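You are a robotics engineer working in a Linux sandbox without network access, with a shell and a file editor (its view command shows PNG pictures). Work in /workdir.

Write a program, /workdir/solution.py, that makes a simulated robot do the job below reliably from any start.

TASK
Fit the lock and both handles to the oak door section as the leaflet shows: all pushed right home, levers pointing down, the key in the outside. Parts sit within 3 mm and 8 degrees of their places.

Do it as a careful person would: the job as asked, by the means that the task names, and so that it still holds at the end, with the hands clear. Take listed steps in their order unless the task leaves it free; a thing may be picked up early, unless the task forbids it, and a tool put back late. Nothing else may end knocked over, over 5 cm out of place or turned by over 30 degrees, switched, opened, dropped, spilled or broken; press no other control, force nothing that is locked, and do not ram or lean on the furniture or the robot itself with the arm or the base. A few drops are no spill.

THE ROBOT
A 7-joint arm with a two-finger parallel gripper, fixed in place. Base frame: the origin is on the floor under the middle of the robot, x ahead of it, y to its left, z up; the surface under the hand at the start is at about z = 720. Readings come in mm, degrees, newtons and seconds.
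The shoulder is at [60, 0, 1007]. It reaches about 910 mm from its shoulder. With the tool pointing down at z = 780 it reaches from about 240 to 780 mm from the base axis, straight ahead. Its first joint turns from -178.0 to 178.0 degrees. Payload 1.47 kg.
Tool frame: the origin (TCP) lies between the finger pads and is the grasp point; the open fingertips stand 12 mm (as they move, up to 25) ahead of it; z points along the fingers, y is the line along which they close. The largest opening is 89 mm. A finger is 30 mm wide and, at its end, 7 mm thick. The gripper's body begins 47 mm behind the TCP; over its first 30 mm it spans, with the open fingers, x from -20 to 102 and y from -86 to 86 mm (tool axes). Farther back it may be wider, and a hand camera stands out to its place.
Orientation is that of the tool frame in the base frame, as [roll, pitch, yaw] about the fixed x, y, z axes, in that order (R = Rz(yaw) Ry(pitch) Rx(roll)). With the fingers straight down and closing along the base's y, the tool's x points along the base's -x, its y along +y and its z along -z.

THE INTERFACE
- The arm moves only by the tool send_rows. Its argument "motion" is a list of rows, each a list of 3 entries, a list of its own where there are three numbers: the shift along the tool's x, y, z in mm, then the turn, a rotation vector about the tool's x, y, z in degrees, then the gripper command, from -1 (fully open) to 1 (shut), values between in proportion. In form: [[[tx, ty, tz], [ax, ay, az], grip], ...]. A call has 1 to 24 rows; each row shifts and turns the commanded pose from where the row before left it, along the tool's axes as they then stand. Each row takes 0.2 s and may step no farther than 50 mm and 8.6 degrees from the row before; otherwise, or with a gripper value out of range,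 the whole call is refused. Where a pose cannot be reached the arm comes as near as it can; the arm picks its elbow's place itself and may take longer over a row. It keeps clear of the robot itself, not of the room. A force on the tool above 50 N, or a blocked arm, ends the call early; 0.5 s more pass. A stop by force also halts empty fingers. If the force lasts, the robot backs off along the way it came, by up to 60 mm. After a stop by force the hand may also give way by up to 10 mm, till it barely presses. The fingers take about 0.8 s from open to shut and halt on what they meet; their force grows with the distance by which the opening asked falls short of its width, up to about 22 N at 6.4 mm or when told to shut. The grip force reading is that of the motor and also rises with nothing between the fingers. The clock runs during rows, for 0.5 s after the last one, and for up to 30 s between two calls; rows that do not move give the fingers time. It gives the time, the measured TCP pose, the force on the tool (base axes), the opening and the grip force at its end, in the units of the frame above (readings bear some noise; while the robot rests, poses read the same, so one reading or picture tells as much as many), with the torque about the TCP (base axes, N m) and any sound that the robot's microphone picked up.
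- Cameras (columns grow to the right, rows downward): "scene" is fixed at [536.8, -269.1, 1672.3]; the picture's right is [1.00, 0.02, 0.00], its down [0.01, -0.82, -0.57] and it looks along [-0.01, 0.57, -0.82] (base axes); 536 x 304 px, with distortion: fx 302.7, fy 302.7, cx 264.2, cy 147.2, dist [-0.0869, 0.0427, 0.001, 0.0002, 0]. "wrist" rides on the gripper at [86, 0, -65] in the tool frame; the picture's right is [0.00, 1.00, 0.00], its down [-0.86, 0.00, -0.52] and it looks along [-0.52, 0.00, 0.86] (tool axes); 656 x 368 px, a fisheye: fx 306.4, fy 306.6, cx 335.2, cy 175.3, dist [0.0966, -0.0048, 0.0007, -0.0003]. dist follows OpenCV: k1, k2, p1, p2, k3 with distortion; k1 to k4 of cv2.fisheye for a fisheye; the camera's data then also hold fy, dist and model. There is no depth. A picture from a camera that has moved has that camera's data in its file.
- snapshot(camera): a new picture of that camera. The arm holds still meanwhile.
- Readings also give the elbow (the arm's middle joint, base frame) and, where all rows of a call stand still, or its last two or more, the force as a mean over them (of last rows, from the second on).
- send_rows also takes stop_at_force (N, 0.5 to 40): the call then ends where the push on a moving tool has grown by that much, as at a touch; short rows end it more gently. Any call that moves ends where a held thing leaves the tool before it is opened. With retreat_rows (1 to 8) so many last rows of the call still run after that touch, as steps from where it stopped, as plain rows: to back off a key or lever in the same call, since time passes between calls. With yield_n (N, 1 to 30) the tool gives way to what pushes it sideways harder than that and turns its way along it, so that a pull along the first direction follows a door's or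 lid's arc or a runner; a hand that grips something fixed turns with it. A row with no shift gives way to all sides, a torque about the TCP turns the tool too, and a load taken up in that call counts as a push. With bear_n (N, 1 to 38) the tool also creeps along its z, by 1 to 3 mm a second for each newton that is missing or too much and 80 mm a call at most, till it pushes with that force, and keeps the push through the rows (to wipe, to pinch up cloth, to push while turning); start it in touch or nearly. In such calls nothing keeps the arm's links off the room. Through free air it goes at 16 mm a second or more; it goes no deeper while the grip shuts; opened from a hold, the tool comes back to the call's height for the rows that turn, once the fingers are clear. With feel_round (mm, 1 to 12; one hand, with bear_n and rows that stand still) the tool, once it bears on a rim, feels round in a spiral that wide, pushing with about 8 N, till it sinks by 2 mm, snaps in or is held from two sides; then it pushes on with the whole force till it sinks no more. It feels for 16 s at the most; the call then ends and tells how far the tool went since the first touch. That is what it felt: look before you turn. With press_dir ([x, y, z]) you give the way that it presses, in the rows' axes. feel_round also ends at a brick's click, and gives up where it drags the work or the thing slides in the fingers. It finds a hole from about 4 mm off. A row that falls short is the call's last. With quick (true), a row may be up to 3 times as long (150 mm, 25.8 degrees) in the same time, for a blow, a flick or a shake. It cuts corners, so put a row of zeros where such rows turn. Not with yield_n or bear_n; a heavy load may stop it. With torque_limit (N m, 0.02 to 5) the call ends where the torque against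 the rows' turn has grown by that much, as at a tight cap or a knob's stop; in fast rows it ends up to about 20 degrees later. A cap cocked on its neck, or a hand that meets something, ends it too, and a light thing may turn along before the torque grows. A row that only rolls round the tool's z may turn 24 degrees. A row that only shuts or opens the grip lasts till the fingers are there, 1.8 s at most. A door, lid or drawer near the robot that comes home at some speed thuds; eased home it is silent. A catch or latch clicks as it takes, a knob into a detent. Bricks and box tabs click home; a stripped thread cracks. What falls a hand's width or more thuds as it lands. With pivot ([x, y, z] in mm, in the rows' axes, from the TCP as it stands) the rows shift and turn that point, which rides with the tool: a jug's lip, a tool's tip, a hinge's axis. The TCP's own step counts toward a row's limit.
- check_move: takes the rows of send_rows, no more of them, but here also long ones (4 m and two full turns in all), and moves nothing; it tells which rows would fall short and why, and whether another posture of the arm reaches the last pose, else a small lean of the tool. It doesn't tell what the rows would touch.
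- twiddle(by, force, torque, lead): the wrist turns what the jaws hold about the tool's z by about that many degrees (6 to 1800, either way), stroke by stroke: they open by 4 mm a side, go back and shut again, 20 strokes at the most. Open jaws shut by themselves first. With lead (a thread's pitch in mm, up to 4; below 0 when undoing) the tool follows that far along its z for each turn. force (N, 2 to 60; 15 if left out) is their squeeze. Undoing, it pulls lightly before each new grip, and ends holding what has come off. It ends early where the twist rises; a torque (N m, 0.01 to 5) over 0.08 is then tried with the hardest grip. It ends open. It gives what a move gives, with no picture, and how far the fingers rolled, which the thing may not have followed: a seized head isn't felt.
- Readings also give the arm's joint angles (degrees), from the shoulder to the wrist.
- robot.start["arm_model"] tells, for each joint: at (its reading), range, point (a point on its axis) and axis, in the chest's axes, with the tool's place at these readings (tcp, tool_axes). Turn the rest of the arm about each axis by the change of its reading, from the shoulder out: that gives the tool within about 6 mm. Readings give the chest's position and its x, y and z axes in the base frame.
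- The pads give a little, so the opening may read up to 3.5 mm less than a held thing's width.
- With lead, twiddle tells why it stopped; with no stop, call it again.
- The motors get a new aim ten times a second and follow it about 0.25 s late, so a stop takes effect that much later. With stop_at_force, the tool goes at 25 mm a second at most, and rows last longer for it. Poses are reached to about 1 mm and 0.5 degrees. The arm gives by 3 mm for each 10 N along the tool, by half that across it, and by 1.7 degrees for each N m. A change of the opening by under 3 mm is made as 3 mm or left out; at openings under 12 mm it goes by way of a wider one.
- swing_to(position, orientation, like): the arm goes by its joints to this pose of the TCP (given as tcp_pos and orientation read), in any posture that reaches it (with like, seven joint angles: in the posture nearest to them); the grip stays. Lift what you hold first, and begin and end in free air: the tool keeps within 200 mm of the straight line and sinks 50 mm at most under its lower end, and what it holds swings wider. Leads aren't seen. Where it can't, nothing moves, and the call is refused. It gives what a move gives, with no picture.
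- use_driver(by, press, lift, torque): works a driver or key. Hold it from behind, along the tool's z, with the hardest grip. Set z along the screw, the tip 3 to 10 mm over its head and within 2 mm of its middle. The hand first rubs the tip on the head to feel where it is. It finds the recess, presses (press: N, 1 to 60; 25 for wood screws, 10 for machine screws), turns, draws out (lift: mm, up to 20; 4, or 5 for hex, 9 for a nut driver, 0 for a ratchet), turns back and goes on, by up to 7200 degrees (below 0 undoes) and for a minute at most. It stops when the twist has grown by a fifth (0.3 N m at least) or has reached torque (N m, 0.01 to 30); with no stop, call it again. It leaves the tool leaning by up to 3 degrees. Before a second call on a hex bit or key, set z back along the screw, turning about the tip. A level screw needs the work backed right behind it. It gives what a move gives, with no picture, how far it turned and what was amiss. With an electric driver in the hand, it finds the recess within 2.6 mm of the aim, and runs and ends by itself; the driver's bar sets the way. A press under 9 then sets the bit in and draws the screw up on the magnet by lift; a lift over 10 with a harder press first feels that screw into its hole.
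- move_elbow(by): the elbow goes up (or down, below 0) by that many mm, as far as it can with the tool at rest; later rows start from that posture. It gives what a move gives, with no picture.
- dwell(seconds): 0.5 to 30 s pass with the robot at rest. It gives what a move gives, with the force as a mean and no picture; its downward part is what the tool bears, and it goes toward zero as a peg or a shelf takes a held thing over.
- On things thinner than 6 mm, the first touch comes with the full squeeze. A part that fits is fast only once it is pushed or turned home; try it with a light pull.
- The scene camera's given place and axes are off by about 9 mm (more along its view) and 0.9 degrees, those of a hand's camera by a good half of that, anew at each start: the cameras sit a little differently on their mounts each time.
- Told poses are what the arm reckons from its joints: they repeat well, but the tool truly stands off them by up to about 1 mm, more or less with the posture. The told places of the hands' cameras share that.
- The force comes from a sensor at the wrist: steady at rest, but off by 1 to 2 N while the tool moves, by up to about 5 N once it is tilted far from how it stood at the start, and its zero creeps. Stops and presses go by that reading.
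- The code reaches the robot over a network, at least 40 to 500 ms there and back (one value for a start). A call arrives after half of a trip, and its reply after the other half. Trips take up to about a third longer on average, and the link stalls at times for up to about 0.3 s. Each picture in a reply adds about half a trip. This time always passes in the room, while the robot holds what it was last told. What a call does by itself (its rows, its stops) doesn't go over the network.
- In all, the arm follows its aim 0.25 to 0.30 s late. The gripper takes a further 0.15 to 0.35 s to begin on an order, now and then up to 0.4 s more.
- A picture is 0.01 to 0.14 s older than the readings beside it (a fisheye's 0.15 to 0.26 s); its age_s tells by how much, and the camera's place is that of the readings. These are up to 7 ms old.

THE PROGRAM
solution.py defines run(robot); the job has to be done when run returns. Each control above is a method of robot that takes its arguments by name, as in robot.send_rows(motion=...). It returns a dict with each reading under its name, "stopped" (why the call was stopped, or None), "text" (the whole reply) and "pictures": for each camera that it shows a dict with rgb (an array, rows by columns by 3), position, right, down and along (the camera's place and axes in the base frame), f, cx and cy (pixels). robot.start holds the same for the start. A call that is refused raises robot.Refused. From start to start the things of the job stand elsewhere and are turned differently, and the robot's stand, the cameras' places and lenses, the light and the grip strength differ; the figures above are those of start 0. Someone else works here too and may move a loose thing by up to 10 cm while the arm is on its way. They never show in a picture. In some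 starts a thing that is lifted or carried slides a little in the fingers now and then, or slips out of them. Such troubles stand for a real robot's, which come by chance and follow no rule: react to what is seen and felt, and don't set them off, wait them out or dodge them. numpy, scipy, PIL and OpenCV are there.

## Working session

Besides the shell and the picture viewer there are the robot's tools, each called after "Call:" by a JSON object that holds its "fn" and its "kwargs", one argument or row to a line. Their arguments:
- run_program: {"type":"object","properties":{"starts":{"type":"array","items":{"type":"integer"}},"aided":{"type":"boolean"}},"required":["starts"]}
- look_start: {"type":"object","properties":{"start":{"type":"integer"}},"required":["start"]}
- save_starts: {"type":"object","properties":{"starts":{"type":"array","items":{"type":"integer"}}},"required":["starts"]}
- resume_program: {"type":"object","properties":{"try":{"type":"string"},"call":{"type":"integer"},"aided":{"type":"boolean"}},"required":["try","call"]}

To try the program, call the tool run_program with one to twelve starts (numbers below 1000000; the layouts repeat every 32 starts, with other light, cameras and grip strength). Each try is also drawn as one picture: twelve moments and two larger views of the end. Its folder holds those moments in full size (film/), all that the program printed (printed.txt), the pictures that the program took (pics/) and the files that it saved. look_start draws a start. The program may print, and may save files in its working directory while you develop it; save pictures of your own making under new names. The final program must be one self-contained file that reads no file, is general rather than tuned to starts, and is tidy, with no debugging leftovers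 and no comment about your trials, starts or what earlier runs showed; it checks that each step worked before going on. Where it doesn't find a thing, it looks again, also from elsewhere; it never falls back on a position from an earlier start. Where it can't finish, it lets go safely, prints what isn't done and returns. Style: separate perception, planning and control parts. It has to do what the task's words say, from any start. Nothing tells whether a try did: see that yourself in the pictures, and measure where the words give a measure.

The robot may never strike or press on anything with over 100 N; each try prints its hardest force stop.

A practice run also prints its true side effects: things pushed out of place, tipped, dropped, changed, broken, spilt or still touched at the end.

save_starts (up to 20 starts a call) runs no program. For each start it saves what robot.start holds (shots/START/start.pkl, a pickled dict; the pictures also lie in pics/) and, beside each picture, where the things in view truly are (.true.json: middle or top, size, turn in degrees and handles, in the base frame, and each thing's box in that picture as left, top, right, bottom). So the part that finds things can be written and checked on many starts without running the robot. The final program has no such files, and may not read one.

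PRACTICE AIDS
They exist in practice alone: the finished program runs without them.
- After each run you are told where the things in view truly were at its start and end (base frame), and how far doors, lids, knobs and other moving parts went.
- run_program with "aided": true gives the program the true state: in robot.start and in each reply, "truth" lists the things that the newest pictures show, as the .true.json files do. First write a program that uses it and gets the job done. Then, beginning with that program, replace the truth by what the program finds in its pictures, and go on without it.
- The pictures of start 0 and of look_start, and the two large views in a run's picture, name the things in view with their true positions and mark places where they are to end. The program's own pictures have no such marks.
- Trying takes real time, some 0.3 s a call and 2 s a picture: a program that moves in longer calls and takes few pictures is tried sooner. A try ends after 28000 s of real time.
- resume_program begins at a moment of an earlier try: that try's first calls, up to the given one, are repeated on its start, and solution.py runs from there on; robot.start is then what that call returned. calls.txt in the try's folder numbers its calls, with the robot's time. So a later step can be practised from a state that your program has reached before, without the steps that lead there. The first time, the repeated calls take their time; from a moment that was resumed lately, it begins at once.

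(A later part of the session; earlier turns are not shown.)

```bash
cd /workdir && sed -n 265,298p src/plan.py; cat src/arm.py; cat src/grips.py
```

```text
        least, up = room(0 * Z) - 1.5, self.scene.lift_needed(part) * Z
        ways = [up] + [up + lean * level(angle + turn_by) for lean in (15, 60) for turn_by in (0, 45) for angle in range(0, 360, 90)]
        free = (way for way in ways if all(room(share * way) >= least for share in (0.1, 0.25, 0.5, 1)))
        return list(itertools.islice(free, 5)) or [up]

    def taking(self, part, grip, lifts, obstacles):
        tool = part.T @ grip.tool
        stance = self.stance(tool, part, grip.width, grip.width + np.array([16, 9, 5]), obstacles)
        for lift in lifts if stance else ():
            way_up = [raised(tool, share * lift) for share in (0.3, 0.6, 1)]
            if all(self.gap(T, grip.width, obstacles, 1) >= 1 for T in way_up) and self.arm_is_free(way_up[-1:], obstacles):
                stance.lift = lift
                return stance
        return None

    def leaving(self, kind, grip, site, obstacles):
        most_short = FITTINGS[kind].most_short if site.home is not None else 0
        for short in np.arange(max(0, most_short - 24), most_short + 0.1, 1.0):
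            T = raised(site.T, -short * site.way)
            if short == most_short or self.gap(T @ grip.tool, grip.width, obstacles, 1.5) >= 1.5:
                break
        stance = self.stance(T @ grip.tool, Thing(kind.shape, T), grip.width, (grip.width + 9,), obstacles)
        way_in = [raised(site.T @ grip.tool, -length * site.way) for length in np.linspace(short + 4, site.depth + 20, 4)]
        if stance is None or any(self.gap(T, grip.width, obstacles, 1) < 1 for T in way_in) or not self.arm_is_free(way_in[-1:], obstacles):
            return None
        stance.short, stance.cost = short, stance.cost + short / max(most_short, 1)
        return stance

    def strain(self, tools, widths):
        """The cost of these tool poses, by their steepness and a low wrist; endless where the hand would dip into the bench."""
        up, corners = tools[:, 2, :3], np.concatenate([solid.corners for solid in hand_shape(0).solids[6:]])
        tips = up[:, 2] * fingertip(widths) - np.abs(up[:, 0]) * PAD_HALF - np.abs(up[:, 1]) * (widths / 2 + 7.5)
        clear = tools[:, 2, 3] + np.minimum(tips, (up @ corners.T).min(1)) > self.scene.height + LEAST_GAP
        wrist = tools[:, 2, 3] - WRIST_LENGTH * up[:, 2] - self.scene.height
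# =============================================================================
# Control: the arm, the hand and the hand camera
# =============================================================================

MOST_ROWS = 24


class Setback(Exception):
    """A step went wrong in a way that calls for a new look and a new plan."""


def told_pose(reply):
    return pose(Rotation.from_euler("xyz", reply["orientation"], degrees=True).as_matrix(), reply["tcp_pos"])


class Arm:
    """Moves the tool and keeps track of it: tool is where it is, goal where the motors were last told to take it."""

    def __init__(self, robot):
        self.robot, self.opening = robot, FULL_OPENING
        self.note(robot.start)
        view = robot.start["pictures"]["wrist"]
        self.mount = Mount(inv(self.tool) @ frame(view["position"], view["right"], view["along"]))

    def note(self, reply, goal=None, trust=0.0):
        """Take in the readings. A goal that was followed is kept, but drawn towards the measured pose by trust."""
        self.tool, self.q = told_pose(reply), np.array(reply["joint angles"], float)
        self.width, self.force = max(0.0, reply["width"]), np.array(reply["wrist_force"], float)
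        give = np.array([2.5, 1.0]) + np.array([0.8, 0.2]) * max(0, np.linalg.norm(self.force) - 2)
        followed = goal is not None and not reply["stopped"] and np.all(gap_between(goal, self.tool) < give)
        self.goal = blend(goal, self.tool, trust) if followed else self.tool

    def send(self, poses, **options):
        """One call through these poses; whether it ran to its end.

        The robot takes shifts in tenths of a mm, and its joints stick in short steps.
        """
        rows, goal = [], self.goal
        for T in poses:
            step = untwist(inv(goal) @ T)
            rows.append([step[:3].round(1).tolist(), step[3:].round(2).tolist(), 1 - 2 * self.opening / FULL_OPENING])
            goal = goal @ twist(rows[-1][0] + rows[-1][1])
        reply = self.robot.send_rows(motion=rows, **options)
        self.note(reply, None if "bear_n" in options else goal, 0.35 * (max(np.linalg.norm(row[0]) for row in rows) > 2))
        return not reply["stopped"]

    def follow(self, poses, **options):
        """Lead the tool through the poses and let it come to rest; whether it got there."""
        poses = [T for A, B in zip([self.goal, *poses], [*poses, poses[-1]]) for T in in_steps(A, B, 44, 7.5)]
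        while poses:
            poses[:1] = in_steps(self.goal, poses[0], 48, 8.3)
            batch, poses = poses[:MOST_ROWS], poses[MOST_ROWS:]
            if not self.send(batch, **options) or gap_between(self.tool, batch[-1])[0] > 20:
                return False
        return True

    def go(self, leg):
        """Go along a leg: by the joints if it gives a posture and that isn't refused; whether the tool got there."""
        if leg.posture is not None:
            goal = leg.poses[-1]
            angles = Rotation.from_matrix(goal[:3, :3]).as_euler("xyz", degrees=True)
            with contextlib.suppress(self.robot.Refused):
                self.note(self.robot.swing_to(position=goal[:3, 3].tolist(), orientation=angles.tolist(), like=leg.posture.tolist()))
                return gap_between(self.tool, goal)[0] < 20
        return self.follow(leg.poses)

    def slide(self, goal, step, force=None):
        """Go straight to the goal in steps of this length, or until the push grows by force."""
        return self.follow(in_steps(self.goal, goal, step, 3), **({"stop_at_force": force} if force else {}))

    def press(self, goal, force):
        """Push straight on to the goal, making up for how the arm gives, or until the push has grown by force; then ease off."""
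        way, unloaded, aim = unit((goal - self.goal)[:3, 3]), self.force, goal
        for _ in range(5):
            left = force - max(0, (unloaded - self.force) @ way)
            if left < 1 or not self.slide(aim, 1.0, left) or (goal - self.tool)[:3, 3] @ way < 0.5:
                break
            aim = raised(self.goal, ((goal - self.tool)[:3, 3] @ way) * way)
        self.slide(self.tool, 2)

    def touch_down(self, reach, force):
        """Sink by small steps until the tool is pushed up with this force; its pose then, or None."""
        start, unloaded = self.goal, self.force[2]
        for depth in np.arange(0.5, reach, 0.5):
            self.send([raised(start, -depth * Z)])
            if self.force[2] - unloaded > force:
                return self.tool
        return None

    def feel_in(self, way, width, force):
        """Bear on a rim along the way, feel round for the hole, and push on into it."""
        self.send([self.goal] * 2, bear_n=force, feel_round=width, press_dir=(way @ self.tool[:3, :3]).tolist())

    def rest(self, rows):
        """Hold still for so many rows; the opening then."""
        self.send([self.goal] * rows)
        return self.width

    def open_to(self, opening):
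        if abs(opening - self.opening) > 0.5:
            self.opening = min(opening, FULL_OPENING)
            self.send([self.goal])
            self.send([self.goal])

    def picture(self):
        return Picture(self.robot.snapshot(camera="wrist")["pictures"]["wrist"], self.tool, self.width, self.mount)
# =============================================================================
# Planning: ways to hold each kind of part, and how it goes into the door
# =============================================================================

PAD_HALF = 15.0
ODD = 3.0                           # the cost of grips that are meant for parts in odd places
FEELS = [(0, 0, 0), (0.7, 0, 0), (-0.7, 0, 0), (0, 0.7, 0), (0, -0.7, 0), (0, 0, 2), (0, 0, -2),
         (1.4, 0, 0), (-1.4, 0, 0), (1.0, 1.0, 0), (-1.0, -1.0, 0), (1.0, -1.0, 0), (-1.0, 1.0, 0)]     # sideways, upwards, roll
GROPES = [(0, 0, 0), (1.6, 0, 0), (-1.6, 0, 0), (3.3, 0, 0), (-3.3, 0, 0),
          (0.9, 1.6, 0), (-0.9, -1.6, 0), (-0.9, 1.6, 0), (0.9, -1.6, 0)]                               # likewise, for a holder


class Contact:
    """Where the pads touch a part: along a line on either side of a point, on flat or on round faces."""

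    def __init__(self, point, closing, line, length, width, flat):
        self.point, self.closing, self.line = np.array(point, float), closing, line
        self.length, self.width, self.flat = length, width, flat

    def grips(self, approach, leans, offsets, depths, cost=0.0, exact=True):
        """Grips whose pads cover enough of the line: turned about the closing axis, moved sideways, and more or less deep."""
        spots = np.linspace(-0.5, 0.5, 21)[:, None] * self.length * self.line
        spots = spots + np.array([-1, 1])[:, None, None] * (0 if self.flat else 2.5) * np.cross(self.closing, self.line)
        for lean, offset, depth in itertools.product(leans, offsets, depths):
            ahead = apply(turn(self.closing, lean), approach)
            side = unit(np.cross(self.closing, ahead))
            covered = np.all((np.abs(spots @ side - offset) < PAD_HALF - 0.5) & (spots @ ahead < depth - 0.3), 0)
            cover = covered.mean() * self.length / min(self.length, 24)
            place = self.point + offset * side - (fingertip(self.width) - depth) * ahead
            for sign in (1, -1) if cover > 0.55 else ():
                yield Grip(self, frame(place, sign * side, ahead), cost + 2 * max(0, 1 - cover) + max(0, 7 - depth) / 15, exact)

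    def corner_grips(self, approach, leans, dip, cost=0.0, exact=True):
        """Leaning grips for a part that lies flat: the pads' lowest corner goes no deeper than dip."""
        for lean in leans:
            ahead = apply(turn(self.closing, lean), approach)
            side = unit(np.cross(self.closing, ahead))
            corner = dip * approach + np.sign(lean) * np.cross(self.closing, approach) * -1.2
            place = self.point + corner - np.sign(side @ approach) * PAD_HALF * side - fingertip(self.width) * ahead
            for sign in (1, -1):
                yield Grip(self, frame(place, sign * side, ahead), cost + abs(lean) / 60, exact)

    def seated(self, held):
        """The part's pose in the tool frame once the pads have centred and squared it."""
        axis = held[:3, :3] @ (self.closing if self.flat else self.line)
        square = np.sign(axis[1]) * Y if self.flat else unit(axis * (1, 0, 1))
        point, swing = apply(held, self.point), np.cross(axis, square)
        return shift(point * (1, 0, 1)) @ turn(unit(swing), np.degrees(np.linalg.norm(swing))) @ shift(-point) @ held


class Grip:
    """The tool's pose in a part's frame. Only exact grips serve to fit the part; the others just move it."""

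    def __init__(self, contact, tool, cost=0.0, exact=True):
        self.contact, self.tool, self.cost, self.exact, self.width = contact, tool, cost, exact, contact.width


def lock_grips():
    for x in (0, -15, 12):
        yield from Contact((x, 0, -1.2), Y, X, 60, 22, True).grips(-Z, range(-45, 46, 15), [0], [8], abs(x) / 30)
        for skew in (-35, -28, -21, -14, -7, 7, 14, 21, 28, 35):
            closing, approach = apply(turn(X, skew), [Y, -Z])
            yield from Contact((x, 0, -1.2), closing, X, 60, 22, False).grips(approach, range(-30, 31, 15), [0], [max(8, abs(skew) / 3.7)],
                                                                              abs(x) / 30 + abs(skew) / 8, False)
        for approach in (Y, -Y):
            yield from Contact((x, 0, -37), Z, X, 60, 74, True).grips(approach, range(-24, 25, 12), [0], (0.5, 2, 4), abs(x) / 30, False)
    for x in (-50, 0, 50):
        yield from Contact((x, 0, -55), Y, X, 40, 13, True).grips(Z, range(-90, 91, 30), [0], [8], ODD, False)
        yield from Contact((1.5 * x, 0, -1.2), Y, X, 36, 22, True).grips(-Z, range(-90, 91, 30), [0], [8], ODD, False)
        for approach in (Y, -Y):
            yield from Contact((x, 0, -37), Z, X, 40, 74, True).grips(approach, range(-90, 91, 30), [0], (2, 4), ODD, False)


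def cylinder_grips():
    for side, end, roll in itertools.product((-1, 1), (-1, 1), (0, -8, 8)):
        closing, approach = apply(turn(Y, roll), [X, side * Z])
        contact = Contact((-8.2, end * 22.8, 0), closing, Y, 20, 32.8, False)
        yield from contact.grips(approach, range(-30, 31, 10), (-7, -4.5, 0, 4.5, 7), (3, 4.5, 6), abs(roll) / 8)
        yield from contact.grips(approach, (-90, -65, -45, 45, 65, 90), [0], [4], ODD, False)
    for y in (-20, 0, 20):
        yield from Contact((0, y, 0), Z, Y, 24, 16.5, False).grips(X, range(0, 360, 30), [0], [5], ODD, False)
    yield from Contact((-8, 0, 0), Y, X, 30, 65.6, True).grips(Z, range(0, 360, 30), [0], [3], ODD, False)


def spindle_grips():
    for roll in (0, 90, 180, 270):
        closing, approach = apply(turn(Y, roll), [X, -Z])
        yield from Contact((0, 0, 0), closing, Y, 60, 7.8, True).grips(approach, range(-33, 34, 11), [0], (2.5, 7))
        for y in (-42, -22, 22, 42):
            yield from Contact((0, y, 0), closing, Y, 24, 7.8, True).grips(approach, range(-90, 91, 18), [0], (2.5, 5), ODD, False)


def disc_grips(middle):
    for roll in range(0, 360, 10):
        closing, approach = apply(turn(Y, roll), [X, -Z])
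        contact = Contact((0, middle, 0), closing, Y, 9.7, 49.4, False)
        yield from contact.grips(approach, range(-60, 61, 15), (-11.5, -9, 0, 9, 11.5), (4, 7))
        for face in (Y, -Y):
            yield from contact.grips(face, [0], [0], [3.6], exact=False)
            yield from contact.corner_grips(face, (-36, -30, -24, -15, 15, 24, 30, 36), 3.6, 0.5)
        yield from Contact(middle * Y - 17 * approach, Y, closing, 20, 9.7, True).grips(approach, (-30, 0, 30), [0], [4], ODD, False)


def lever_grips():
    for y in (-40, -36, -44):
        yield from Contact((0, y, 0), X, Y, 36, 18.6, True).grips(-Z, range(-30, 31, 10), [0], (20, 12), abs(y + 40) / 20)
    for z, face, roll in itertools.product((-40, -32, -50, -62), (0, 180), (0, -8, 8, -16, 16, -28, 28)):
        closing, approach = apply(turn(Z, face + roll), [Y, -X])
        contact, cost = Contact((0, -46.6, z), closing, Z, 60, 18.2, False), abs(z + 40) / 20 + abs(roll) / 40
        yield from contact.grips(approach, [0], [0], (6, 4), cost, False)
        for dip in (7.6, 6.2):
            yield from contact.corner_grips(approach, (-45, -38, -31, -24, -15, 15), dip, cost + (7.6 - dip) / 3, False)
    for roll in range(0, 360, 20):
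        closing, approach = apply(turn(Z, roll), [Y, -X])
        for z in (-30, -65, -100):
            yield from Contact((0, -46.6, z), closing, Z, 28, 18.2, False).grips(approach, range(-90, 91, 30), [0], [5], ODD, False)
        closing, approach = apply(turn(Y, roll), [X, -Z])
        yield from Contact((0, -16, 0), closing, Y, 30, 18.6, False).grips(approach, range(-90, 91, 30), [0], [5], ODD, False)


def key_grips():
    for approach in (Z, -Z):
        yield from Contact((0, -13.5, 0), X, Y, 16, 24.8, True).grips(approach, range(-30, 31, 10), (-5, 5), (2.5, 7))
        yield from Contact((0, -0.7, 0), Y, X, 8, 52.2, True).grips(approach, (-20, 0, 20), (-9, 0, 9), [2.5], ODD, False)
    for closing, approach, width in ((X, Z, 24.8), (Z, X, 7.8)):
        contact = Contact((0, -13.5, 0), closing, Y, 16, width, True)
        yield from contact.grips(approach, range(0, 360, 20), (-12, 0, 12), (2.5, 5), ODD, False)


class Fitting:
    """How a kind of part is put into the door.

    It first meets something when depth short of home. It may be let go when most_short from home and
    pushed on, with the fingers open by straddle, at its back. Its leading end lies front ahead of its
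    origin and reaches down by sole; if that end is a pair of pegs, they stand so far to either side.
    """

    def __init__(self, grips, depth, most_short, back, front=0.0, sole=0.0, straddle=0, pegs=0.0):
        self.grips, self.depth, self.most_short, self.back = list(grips), depth, most_short, np.array(back, float)
        self.front, self.sole, self.straddle, self.pegs = front, sole, straddle, pegs


FITTINGS = {LOCK: Fitting(lock_grips(), 74, 34, (12, 0, 0)),
            CYLINDER: Fitting(cylinder_grips(), 55, 16, (-8, -33, 0), 33, 8.5),
            SPINDLE: Fitting(spindle_grips(), 77, 44, (0, -55, 0), 55, 4),
            PLATE: Fitting(disc_grips(0), 11, 3, (0, -5, 0), 5, 25, 41),
            ROSE: Fitting(disc_grips(-4.9), 33, 4, (0, -10, 0), 12.5, 2.75, 24, 19.2),
            LEVER: Fitting(lever_grips(), 23, 3, (0, -58.3, 0), 0, 9.5),
            KEY: Fitting(key_grips(), 25.4, 2, (0, -26.9, 0), 25.4, 1)}
STEPS = (LOCK,), (CYLINDER, SPINDLE), (PLATE, ROSE), (LEVER,), (KEY,)      # the leaflet's order
```

```bash
cd /workdir && cat lg; cat src/debug.py; W=200 ./lg 048_start5 300 720
```

```text
#!/bin/bash
# lg RUN [from [to]] [pattern to drop]
grep -v "${4:-confirm\|reg \|held\|anchor}" runs/$1/log.txt | awk -F'[][]' -v a=${2:-0} -v b=${3:-99999} '$2>=a && $2<=b' | cut -c1-${W:-200}


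# ---------------- development harness ----------------
import pickle, time, base64, traceback, zlib
np.set_printoptions(suppress=True, linewidth=200, precision=1)
class Cap(Exception): pass
_print=print
def print(*a,**k):
    import sys
    if sys.exc_info()[0] is not None and sys.exc_info()[0] not in (Setback,Cap) and 'file' not in k: L('ERROR',traceback.format_exc())
    if 'file' in k or not a[0].startswith('Trying'): _print(*a,**k)
class G: capped=0; trace=None; calls=0; truth=[]; shots=[]; job=None; t0=0; log=None; clock=0; text=''
def L(*a):
    print(f'[{G.calls}]',*a,file=G.log,flush=True)
class Counting:
    def __init__(s,r): s.r=r; s.start=r.start; s.Refused=r.Refused
    def __getattr__(s,n):
        f=getattr(s.r,n)
        def g(**k):
            if (G.clock>CAP or time.process_time()>1300) and not G.capped: G.capped=1; L('CAP'); raise Cap()
            rep=f(**k); G.calls+=1; G.clock=rep.get('clock',G.clock)
            if n=='snapshot':
                G.truth=rep.get('truth') or []; G.view={a:b for a,b in rep['pictures']['wrist'].items() if a!='rgb'}
            else:
                G.text=rep['text']; G.trace is not None and G.trace.append(f"{rep['tcp_pos'][2]%10:.1f}/{rep['wrist_force'][2]:.1f}"); ex=[l for l in G.text.split('\n') if any(w in l for w in('sound','hear','click','thud'))]
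                if (rep['stopped'] and 'as much as was asked' not in rep['stopped']) or ex: L('   stop:',str(rep['stopped']).replace('stopped in ','').replace('the force on the tool changed by as much as was asked','F').replace('; the commanded pose now lies on the row\'s line, as far along as the tool got','')[:110],'F',np.array(rep['wrist_force']),ex)
            return rep
        return g
ALLK=(DOOR,)+BOARDS+LEAFLETS+PARTS
NAMES={'lock':'sash lock','cylinder':'lock cylinder','spindle':'square spindle','keyhole plate':'keyhole plate','rose':'lever rose','lever':'steel lever','key':'door key'}
def terr(item):
    e=[item.centre-x['centre'] for x in G.truth if x['name']==NAMES.get(item.kind.name,item.kind.name)]
    return min(e,key=np.linalg.norm) if e else None
def tdepth(i):
    e=terr(Item(i.kind,G.job.scene.home_of(i))); return '' if e is None else f'{-e@G.job.scene.home_of(i)[:3,:3]@i.kind.entry:.1f}'
def state(job):
    sc=job.scene
    return dict(items=[(ALLK.index(i.kind),i.T,i.support,i.home) for i in sc.items],mount=job.arm.mount.T,opening=job.arm.opening,calls=G.calls,tool=job.arm.tool,lost=[(ALLK.index(i.kind),i.T,i.support,i.home) for i in sc.lost])
def wrapm(cls,name,before=None,after=None):
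    f=getattr(cls,name)
    def g(*a,**k):
        t=time.process_time(); b=before(*a,**k) if before else None
        r=f(*a,**k)
        if after: after(r,b,time.process_time()-t,*a,**k)
        return r
    setattr(cls,name,g)
def dl(T): return apply(inv(G.job.scene.foot),T[:3,3]).round()
def desc(m):
    if m is None: return 'NONE'
    f=lambda s:f"{steepness(s.tool):.0f}/{wrap(heading(s.tool[:,0])-heading(s.tool[:3,3]-(60,0,0))):.0f} {s.cost:.1f}" if s else '-'
    if m.site is None: return f'CLEAR c{m.cost:.1f} take {f(m.take)}'
    return f"{'HOME%d'%m.site.home if m.site.home is not None else 'st'+str(dl(m.site.T))} c{m.cost:.1f} take {f(m.take)} leave {f(m.leave)} sh{m.leave.short:.0f}"
def _pic(r,b,t,arm):
    if len(G.shots)%10==9: save()
    G.shots.append(dict(G.view,call=G.calls,q=arm.q,T=arm.tool,width=arm.width,truth=G.truth,state=state(G.job),held=G.job.load and G.job.load.part in G.job.scene.items and (G.job.scene.items.index(G.job.load.part),G.job.load.held)))
wrapm(Arm,'picture',None,_pic)
def _adv(job,part,*a):
    G.states[G.calls]=dict(state(job),bench=job.scene.bench); save()
    L(f'== {part.kind.name} at {dl(shift(part.centre))} clock {G.clock:.0f} cpu {time.process_time():.0f} wall {time.time()-G.t0:.0f}')
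wrapm(Job,'advance',_adv)
wrapm(Job,'survey',None,lambda r,b,t,job:L('survey',f'door {job.scene.door.T[:3,3]} {job.scene.door.support:.2f}',' '.join(f'{i.kind.name[:4]} {i.support:.2f}' for i in job.scene.items[1:]),f'{t:.0f}s'))
wrapm(Scene,'review',lambda sc,*a:{i:i.T for i in sc.items},lambda r,b,t,sc,P,*a:L(' review',len(P),' '.join(f"{i.kind.name[:6]} {i.support:.2f} d{np.linalg.norm(apply(T,i.shape.centre)-i.centre):.1f}/{gap_between(T,i.T)[1]:.0f}"+(' GONE' if i not in sc.items else '') for i,T in b.items() if T is not i.T),f'{t:.0f}s'))
def allerr(i,P):
    e=[np.linalg.norm(i.centre-x['centre']) for s in G.shots[-len(P):] for x in s['truth'] if x['name']==NAMES.get(i.kind.name,i.kind.name)]
    return min(e,default=-1)
wrapm(Scene,'find_missing',lambda sc,*a,**k:list(sc.items),lambda r,b,t,sc,P,*a,**k:L(' found',' '.join(f'{i.kind.name[:6]} {i.support:.2f} {dl(shift(i.centre))} up{i.T[2,:3].round(2)} e{allerr(i,P):.0f}' if i.kind in PARTS and k else i.kind.name[:4] for i in sc.items if i not in b),f'{t:.0f}s'))
wrapm(Scene,'seek',None,lambda r,b,t,sc,kind,spots,P,o,tumbled=False:tumbled and L('  tumbled',kind.name,len(spots),r and f'{r.support:.2f} e{allerr(r,P):.0f}',f'{t:.0f}s'))
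wrapm(Scene,'find_hanging',None,lambda r,b,t,sc,p,P:(p.home is not None or p.kind is LOCK) and L('  hanging',p.kind.name,f'{p.support:.2f}',not sc.lacks(p.kind)))
wrapm(Planner,'clearing',None,lambda r,b,t,*a:L(' clearing',desc(r),f'{t:.0f}s'))
wrapm(Planner,'parking',None,lambda r,b,t,*a:L(' parking',desc(r),f'{t:.0f}s'))
wrapm(Job,'nudge',lambda job,p:L(' nudge',p.kind.name,dl(shift(p.centre))),lambda r,b,t,job,p:L(' nudged',dl(shift(p.centre)),f'{t:.0f}s'))
def _search(job,*a):
    G.states[G.calls]=dict(state(job),bench=job.scene.bench); save(); L('== search',[i.kind.name for i in job.scene.lost],[k.name for k in job.scene.missing()])
wrapm(Job,'search',_search)
wrapm(Planner,'next_move',None,lambda r,b,t,pl,part,grip=None,stops=2,at=None:at is None and L(' plan',desc(r),f'{t:.0f}s'))
wrapm(Planner,'carry_on',None,lambda r,b,t,*a:L(' carry',desc(r)))
wrapm(Planner,'route',None,lambda r,b,t,*a:(r is None or t>2) and L(' route',r and len(r),f'{t:.0f}s','q',G.job.arm.q))
wrapm(Scene,'confirm',lambda sc,p,pic:p.T,lambda r,b,t,sc,p,pic:L(f' confirm {r}',untwist(inv(b)@p.T),'err',terr(p)))
def _see(r,b,t,ld,v):
    it=Item(ld.part.kind,G.job.arm.tool@ld.held); e=terr(it)
    L(f' held {ld.supports[-1]:.2f} w{G.job.arm.width:.1f}',untwist(inv(b)@ld.held),'err',None if e is None else e@G.job.scene.door.T[:3,:3],'SLID' if len(ld.views)==1 and len(ld.supports)>1 else '','DOUBT' if ld.in_doubt else '')
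wrapm(Load,'see',lambda ld,v:ld.held,_see)
def _td(r,b,t,arm,reach,force):
    L(f'  touch {force}',None if r is None else f'{b[2,3]-r[2,3]:.2f}',' '.join(G.trace) if G.verbose>1 else ''); G.trace=None
def _td0(arm,*a): G.trace=[]; return arm.tool
wrapm(Arm,'touch_down',_td0,_td)
wrapm(Job,'aim',None,lambda r,b,t,job,site:L('  aim',(r-site.T)[:3,3]@job.scene.door.T[:3,:3],untwist(inv(site.T)@r)[3:]))
wrapm(Scene,'register',lambda sc,pic,base:pic.tool,lambda r,b,t,sc,pic,base:base is not None and G.verbose and L('  reg',(r-b)[:3,3]@sc.door.T[:3,:3]))
wrapm(Scene,'target',None,lambda r,b,t,sc,p,site,pic:p.kind.anchor and site.home is not None and L('  anchor',(r-site.T)[:3,3]@sc.door.T[:3,:3]))
wrapm(Job,'lead',None,lambda r,b,t,job,T,site,short,*a:(abs(r-short)>0.8 or a[0]==1.2 or short==site.depth+4) and L(f'  lead {short:.1f} -> {r:.1f} F',job.arm.force@job.scene.door.T[:3,:3],'off',(T-site.T)[:3,3]@job.scene.door.T[:3,:3]))
wrapm(Job,'push',lambda job,p,w,f:L(' push',p.kind.name,f))
wrapm(Arm,'slide',None,lambda r,b,t,arm,goal,step,force=None:not r and not G.job.load and L(f'  slide stop {gap_between(arm.tool,goal)[0]:.1f} short F',arm.force@G.job.scene.door.T[:3,:3]))
wrapm(Arm,'press',lambda arm,*a:(arm.tool,arm.force),lambda r,b,t,arm,goal,force:L(f'  press {force} moved',(arm.tool-b[0])[:3,3]@G.job.scene.door.T[:3,:3],'left',(goal-arm.tool)[:3,3]@G.job.scene.door.T[:3,:3]))
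wrapm(Job,'pick',None,lambda r,b,t,job,*a:L(' picked F',job.arm.force))
def _insp(r,b,t,sc,P):
    L(' inspect',len(P),' '.join(f"{i.kind.name[:6]}{i.home} {i.support:.2f} {untwist(inv(sc.home_of(i))@i.T)[:3]@i.kind.entry:.1f}({tdepth(i)})" for i,T in b.items() if T is not i.T),'PROUD',[p.kind.name for p in r],'LOST',[i.kind.name for i in b if i not in sc.items],f'{t:.0f}s')
wrapm(Scene,'inspect',lambda sc,*a:{i:i.T for i in sc.fitted()},_insp)
def _init(s,*a):
    Exception.__init__(s,*a); L('SETBACK',*a)
Setback.__init__=_init
def save(): pickle.dump(dict(shots=G.shots,states=G.states,start=G.start),open('dev.pkl','wb'))
def run(robot):
    G.t0=time.time(); G.log=open('log.txt','w'); G.states={}; G.verbose=1; G.shots=[]; G.calls=0
    robot=Counting(robot)
    if RESUME:
        R=pickle.loads(zlib.decompress(base64.b64decode(RESUME))); robot.start=dict(robot.start,**R['start']); G.calls=R['calls']
    G.start={k:robot.start[k] for k in('arm_model','chest position')}; G.start['pictures']={'wrist':{k:v for k,v in robot.start['pictures']['wrist'].items() if k!='rgb'}}
    if RESUME and 'tcp_pos' not in robot.start: robot.start.update(robot.r.send_rows(motion=[[[0,0,0],[0,0,0],1-2*R['opening']/FULL_OPENING]]),pictures=G.start['pictures']); G.calls+=1
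    job=G.job=Job(robot)
    if RESUME:
        sc=job.scene; job.arm.mount.T=R['mount']; job.arm.opening=R['opening']; sc.bench=R['bench']
        for k,T,s,h in R['items']: i=Item(ALLK[k],T); i.support=s; i.home=h; sc.items.append(i)
        for k,T,s,h in R.get('lost',[]): i=Item(ALLK[k],T); i.home=h; sc.lost.append(i)
        sc.door=sc.items[0]; sc.put_up_walls(); job.survey=lambda:None
    if STOP is not None:
        global STEPS
        STEPS=STEPS[:STOP]
    try: job.run()
    except Exception: L(traceback.format_exc()); print(traceback.format_exc()[-200:])
    finally: L(f'END clock {G.clock:.0f} cpu {time.process_time():.0f} wall {time.time()-G.t0:.0f}'); save()
[301]  review 3 lock b 0.64 d0.4/0 keyhol 0.63 d0.9/3 lever 0.55 d1.4/1 3s
[301]  plan HOME1 c1.4 take 1/71 0.0 leave 0/92 1.0 sh1 6s
[314]  picked F [ 0.1  0.4 -1.2]
[314]  carry HOME1 c1.0 take - leave 1/93 0.9 sh0
[326]   touch 0.6 4.20 
[334] SETBACK the keyhole plate slipped from the fingers
[334] == search ['keyhole plate'] ['keyhole plate']
[351]  route None 0s q [ 56.3  52.3  -1.3  37.3 -20.8 106.8 -54.6]
[351]  review 7 cylind 0.68 d1.7/0 lock b 0.73 d1.2/0 leafle 0.69 d1.9/1 lever 0.51 d2.2/6 lever 0.58 d0.8/1 5s
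[351]  found keyhol 0.74 [-6. 75. 13.] up[ 0.3  0.9 -0. ] e1 6s
[351]  inspect 4 cylind0 0.55 -0.3(0.4) spindl0 0.61 -0.4(-0.2) rose1 0.66 0.1(-0.4) PROUD [] LOST [] 1s
[351] == keyhole plate at [-6. 75. 13.] clock 784 cpu 186 wall 1436
[358]  review 3 keyhol 0.71 d1.1/2 0s
[358]  plan HOME1 c6.1 take 9/67 0.7 leave 85/165 1.0 sh1 4s
[372]  picked F [ 0.  -0.1 -1.4]
[372]  carry HOME1 c4.2 take - leave 85/166 0.6 sh0
[378]   touch 0.6 1.30 
[382]   aim [-0.3 -1.   3.2] [ 0.2  0.1 -0. ]
[384]   aim [-0.  -1.   3.2] [0.2 0.1 0. ]
[387]   lead 0.0 -> 0.3 F [ 0.5 -0.2 -1.6] off [-0.  -1.   3.2]
[398]   touch 1.5 None 
[403]   touch 0.6 0.30 
[407]   aim [ 0.  -1.1  3.8] [ 0.3  0.2 -0. ]
[409]   aim [-0.  -1.2  3.8] [0.2 0.1 0.1]
[412]   lead 0.0 -> 0.1 F [ 0.1 -0.  -1.7] off [-0.  -1.2  3.8]
[423]   touch 1.5 None 
[424] SETBACK the keyhole plate does not go in
[425]  parking NONE 0s
[443]  inspect 4 cylind0 0.59 -11.5(-10.9) spindl0 0.62 -0.5(-0.2) rose1 0.61 -0.0(-0.4) PROUD ['cylinder'] LOST [] 2s
[443]  push cylinder 10
[453]   press 10 moved [-1.2 19.2  0.4] left [0.5 0.1 0. ]
[464]  inspect 4 cylind0 0.58 0.3(1.1) spindl0 0.61 -0.5(-0.2) rose1 0.68 0.1(-0.4) PROUD [] LOST [] 2s
[464] == keyhole plate at [  -5. -221.   34.] clock 1044 cpu 201 wall 1687
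[472]  review 3 cylind 0.66 d0.7/0 keyhol 0.62 d1.0/1 key 0.76 d0.9/0 1s
[472]  plan HOME0 c1.4 take 0/-69 0.0 leave 0/-79 1.0 sh1 7s
[485]  picked F [-0.7  0.1 -1.7]
[485]  carry HOME0 c1.2 take - leave 1/-79 1.2 sh1
[496]   touch 0.6 2.90 
[500]   aim [-0.3 -0.1 -1. ] [0.  0.2 0.1]
[502]   aim [-0.6  0.3 -1. ] [-0.1  0.1  0.1]
[505]   lead 1.0 -> 1.4 F [-0.2  0.5 -1.4] off [-0.6  0.3 -1. ]
[508]   touch 1.5 0.80 
[512]  push keyhole plate 10
[520]   slide stop 10.1 short F [-0.1 -0.9 -0.9]
[521]   press 10 moved [-0.2  9.2 -0.3] left [0.1 3.4 0.2]
[532]  inspect 4 keyhol0 0.61 -0.2(0.5) cylind0 0.62 0.4(1.1) spindl0 0.60 -0.5(-0.2) rose1 0.67 0.1(-0.4) PROUD [] LOST [] 2s
[532] == rose at [-29. 426.  12.] clock 1188 cpu 214 wall 1840
[539]  review 3 rose 0.70 d1.4/3 2s
[539]  plan NONE 82s
[539]  clearing CLEAR c0.9 take 20/-174 1.2 1s
[553]  picked F [-0.3  0.2 -1.1]
[554]  parking st[ 40. 129.  10.] c1.1 take - leave 16/59 1.0 sh0 1s
[558]   aim [-0.  0. -0.] [0. 0. 0.]
[560]   aim [ 0.  0. -0.] [ 0. -0.  0.]
[562]   lead -6.0 -> 1.0 F [-0.1 -0.3  0. ] off [ 0.  0. -0.]
[576]  inspect 4 keyhol0 0.60 -0.2(0.5) cylind0 0.58 0.5(1.1) spindl0 0.61 -0.6(-0.2) rose1 0.66 0.0(-0.4) PROUD [] LOST [] 2s
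[576] SETBACK the fingers had no room at the rose
[576] == keyhole plate at [-109.  129.    6.] clock 1324 cpu 305 wall 2131
[585]  review 3 lock b 0.69 d1.6/0 lever 0.56 d2.6/6 keyhol 0.68 d1.6/6 3s
[585]  plan HOME1 c5.4 take 36/157 1.1 leave 55/-102 1.0 sh1 7s
[599]  picked F [-0.5 -0.1 -1.2]
[599]  carry HOME1 c2.6 take - leave 54/-103 1.1 sh1
[616]   touch 0.6 4.50 
[620]   aim [ 0.1 -0.3 -1.8] [-0.2  0.3 -0. ]
[622]   aim [-0.1 -0.4 -1.8] [-0.1  0.3 -0.1]
[625]   lead 1.0 -> 1.1 F [-0.4  0.6 -0.3] off [-0.1 -0.4 -1.8]
[636]   touch 1.5 None 
[651]   touch 0.6 4.70 
[655]   aim [-0.2 -0.4 -1. ] [-0.2  0.2 -0. ]
[657]   aim [ 0.1 -0.4 -0.9] [-0.   0.2 -0. ]
[676]   touch 0.6 6.90 
[680]   aim [-0.4 -0.5 -3.8] [-0.2  0.2  0. ]
[682]   aim [-0.3 -0.5 -3.9] [-0.1  0.1  0. ]
[685]   lead 1.0 -> 1.4 F [-0.3 -0.  -1.1] off [-0.3 -0.5 -3.9]
[696]   touch 1.5 None 
[697] SETBACK the keyhole plate does not go in
[698]  parking st[  50. -121.   25.] c1.6 take - leave 51/90 0.1 sh0 1s
[703]   aim [-0. -0.  0.] [0. 0. 0.]
[705]   aim [-0.  0. -0.] [ 0.  0. -0.]
[707]   lead -6.0 -> -3.2 F [-0.5  0.9 -0. ] off [-0.  0. -0.]
```

```bash
cd /workdir && W=170 ./lg 048_start5 358 425 "reg \|confirm"; W=170 ./lg 048_start5 585 700 "reg \|confirm";  cat mv.py
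```

```text
[358]  review 3 keyhol 0.71 d1.1/2 0s
[358]  plan HOME1 c6.1 take 9/67 0.7 leave 85/165 1.0 sh1 4s
[370]  held 0.65 w49.9 [ 0.  -0.4  0.   0.   0.1  0. ] err [-0.9 -1.2 -1.3]  
[372]  held 0.64 w49.9 [ 0.1 -0.   0.1  0.1  0.1  0.1] err [-0.4 -1.  -1.9]  
[372]  picked F [ 0.  -0.1 -1.4]
[372]  carry HOME1 c4.2 take - leave 85/166 0.6 sh0
[375]  held 0.55 w49.6 [-1.3  0.3 -0.8  0.   1.5 -1. ] err [-0.4 -1.  -1.7] SLID 
[378]   touch 0.6 1.30 
[382]  held 0.56 w49.6 [ 0.2 -0.2  0.2 -0.1 -0.5  0.3] err [-0.9 -1.6 -1.6]  
[382]   anchor [ 0.  0. -0.]
[382]   aim [-0.3 -1.   3.2] [ 0.2  0.1 -0. ]
[384]  held 0.63 w49.6 [ 0.  -0.   0.1 -0.  -0.1  0.3] err [-0.1 -1.7 -0.6]  
[384]   anchor [ 0.  0. -0.]
[384]   aim [-0.  -1.   3.2] [0.2 0.1 0. ]
[387]   lead 0.0 -> 0.3 F [ 0.5 -0.2 -1.6] off [-0.  -1.   3.2]
[398]   touch 1.5 None 
[401]  held 0.53 w49.6 [ 0.   0.  -0.   0.1  0.  -0.1] err [-0.  -1.4 -0.9]  
[403]   touch 0.6 0.30 
[407]  held 0.55 w49.6 [ 0.1 -0.2  0.1  0.1  0.1  0.2] err [-0.1 -1.3 -1.4]  
[407]   anchor [ 0.1 -0.  -0. ]
[407]   aim [ 0.  -1.1  3.8] [ 0.3  0.2 -0. ]
[409]  held 0.63 w49.6 [-0.1  0.1 -0.  -0.  -0.2 -0. ] err [-0.2 -2.3 -0.9]  
[409]   anchor [-0. -0. -0.]
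[409]   aim [-0.  -1.2  3.8] [0.2 0.1 0.1]
[412]   lead 0.0 -> 0.1 F [ 0.1 -0.  -1.7] off [-0.  -1.2  3.8]
[423]   touch 1.5 None 
[424] SETBACK the keyhole plate does not go in
[425]  held 0.54 w49.6 [ 0. -0.  0. -0. -0.  0.] err [-0.3 -1.9 -1. ]  
[425]  parking NONE 0s
[585]  review 3 lock b 0.69 d1.6/0 lever 0.56 d2.6/6 keyhol 0.68 d1.6/6 3s
[585]  plan HOME1 c5.4 take 36/157 1.1 leave 55/-102 1.0 sh1 7s
[597]  held 0.55 w50.6 [-0.  -0.4 -0.  -0.4  0.3 -0.2] err [-0.  -1.1 -0.9]  
[599]  held 0.55 w50.6 [-0.1 -0.1 -0.1  0.   0.4 -0. ] err [ 0.3 -1.3 -1.2]  
[599]  picked F [-0.5 -0.1 -1.2]
[599]  carry HOME1 c2.6 take - leave 54/-103 1.1 sh1
[604]  held 0.52 w49.9 [-0.1 -0.  -0.1 -0.   0.   0.1] err [-0.5 -1.1 -2.9]  
[616]   touch 0.6 4.50 
[620]  held 0.58 w49.9 [ 0.   0.  -0.  -0.  -0.4  0.1] err [-0.7 -0.9 -2.8]  
[620]   anchor [ 0.3 -0.  -0. ]
[620]   aim [ 0.1 -0.3 -1.8] [-0.2  0.3 -0. ]
[622]  held 0.49 w49.9 [ 0.  -0.  -0.1  0.  -0.3  0.1] err [-0.3 -1.5 -2.7]  
[622]   anchor [ 0.3 -0.   0. ]
[622]   aim [-0.1 -0.4 -1.8] [-0.1  0.3 -0.1]
[625]   lead 1.0 -> 1.1 F [-0.4  0.6 -0.3] off [-0.1 -0.4 -1.8]
[636]   touch 1.5 None 
[639]  held 0.53 w49.9 [-0.1 -0.1 -0.   0.  -0.4  0.3] err [-0.7 -1.5 -2.8]  
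[651]   touch 0.6 4.70 
[655]  held 0.48 w49.6 [ 0.5 -1.2 -4.3 -2.6 -5.9 -0.5] err [-1.2 -2.4 -4.4] SLID 
[655]   anchor [ 0.1  0.  -0. ]
[655]   aim [-0.2 -0.4 -1. ] [-0.2  0.2 -0. ]
[657]  held 0.43 w49.6 [-0.  -0.  -0.2 -0.1 -0.4  0. ] err [-0.8 -3.1 -3.9]  
[657]   anchor [ 0.2 -0.   0. ]
[657]   aim [ 0.1 -0.4 -0.9] [-0.   0.2 -0. ]
[660]  held 0.43 w49.6 [ 0.  -0.  -0.1  0.  -0.1 -0. ] err [-0.6 -2.5 -5.2]  
[676]   touch 0.6 6.90 
[680]  held 0.48 w49.6 [-0.   0.  -0.1  0.  -0.2 -0. ] err [-1.1 -3.  -4.4]  
[680]   anchor [0.2 0.  0. ]
[680]   aim [-0.4 -0.5 -3.8] [-0.2  0.2  0. ]
[682]  held 0.43 w49.6 [-0.  -0.  -0.1 -0.1  0.  -0.1] err [-1.5 -2.7 -5.3]  
[682]   anchor [0.2 0.  0. ]
[682]   aim [-0.3 -0.5 -3.9] [-0.1  0.1  0. ]
[685]   lead 1.0 -> 1.4 F [-0.3 -0.  -1.1] off [-0.3 -0.5 -3.9]
[696]   touch 1.5 None 
[697] SETBACK the keyhole plate does not go in
[698]  held 0.49 w49.6 [-0.  0. -0.  0. -0.  0.] err [-1.5 -2.2 -4.4]  
[698]  parking st[  50. -121.   25.] c1.6 take - leave 51/90 0.1 sh0 1s
# mv.py RUN:call RUN:call ... -> ov.png ; takes the first picture at or after the call
from ov import *
kw=dict(a.split('=') for a in sys.argv[1:] if '=' in a); ims=[]; Ds={}
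for a in [a for a in sys.argv[1:] if '=' not in a]:
    run,c=a.split(':'); run=run if '_' in run else kw['r']+'_start'+run
    D=Ds.setdefault(run,None) or load_run(run); Ds[run]=D
    c=min(s['call'] for s in D['shots'] if s['call']>=int(c))
    p,sc,part,s=shot(run,D,c,kw.get('after','1')=='1')
    ims.append(draw(p,[] if 'plain' in kw else [i for i in sc.items if i.kind in PARTS or 'all' in kw],float(kw.get('scale',1)),eval(kw.get('crop','None')),others=sc.items,label=f'{run[9:]}:{c}'))
n=int(kw.get('cols',2)); ims+=[0*ims[0]]*(-len(ims)%n)
cv2.imwrite('ov.png',np.vstack([np.hstack(ims[i:i+n]) for i in range(0,len(ims),n)]))
```

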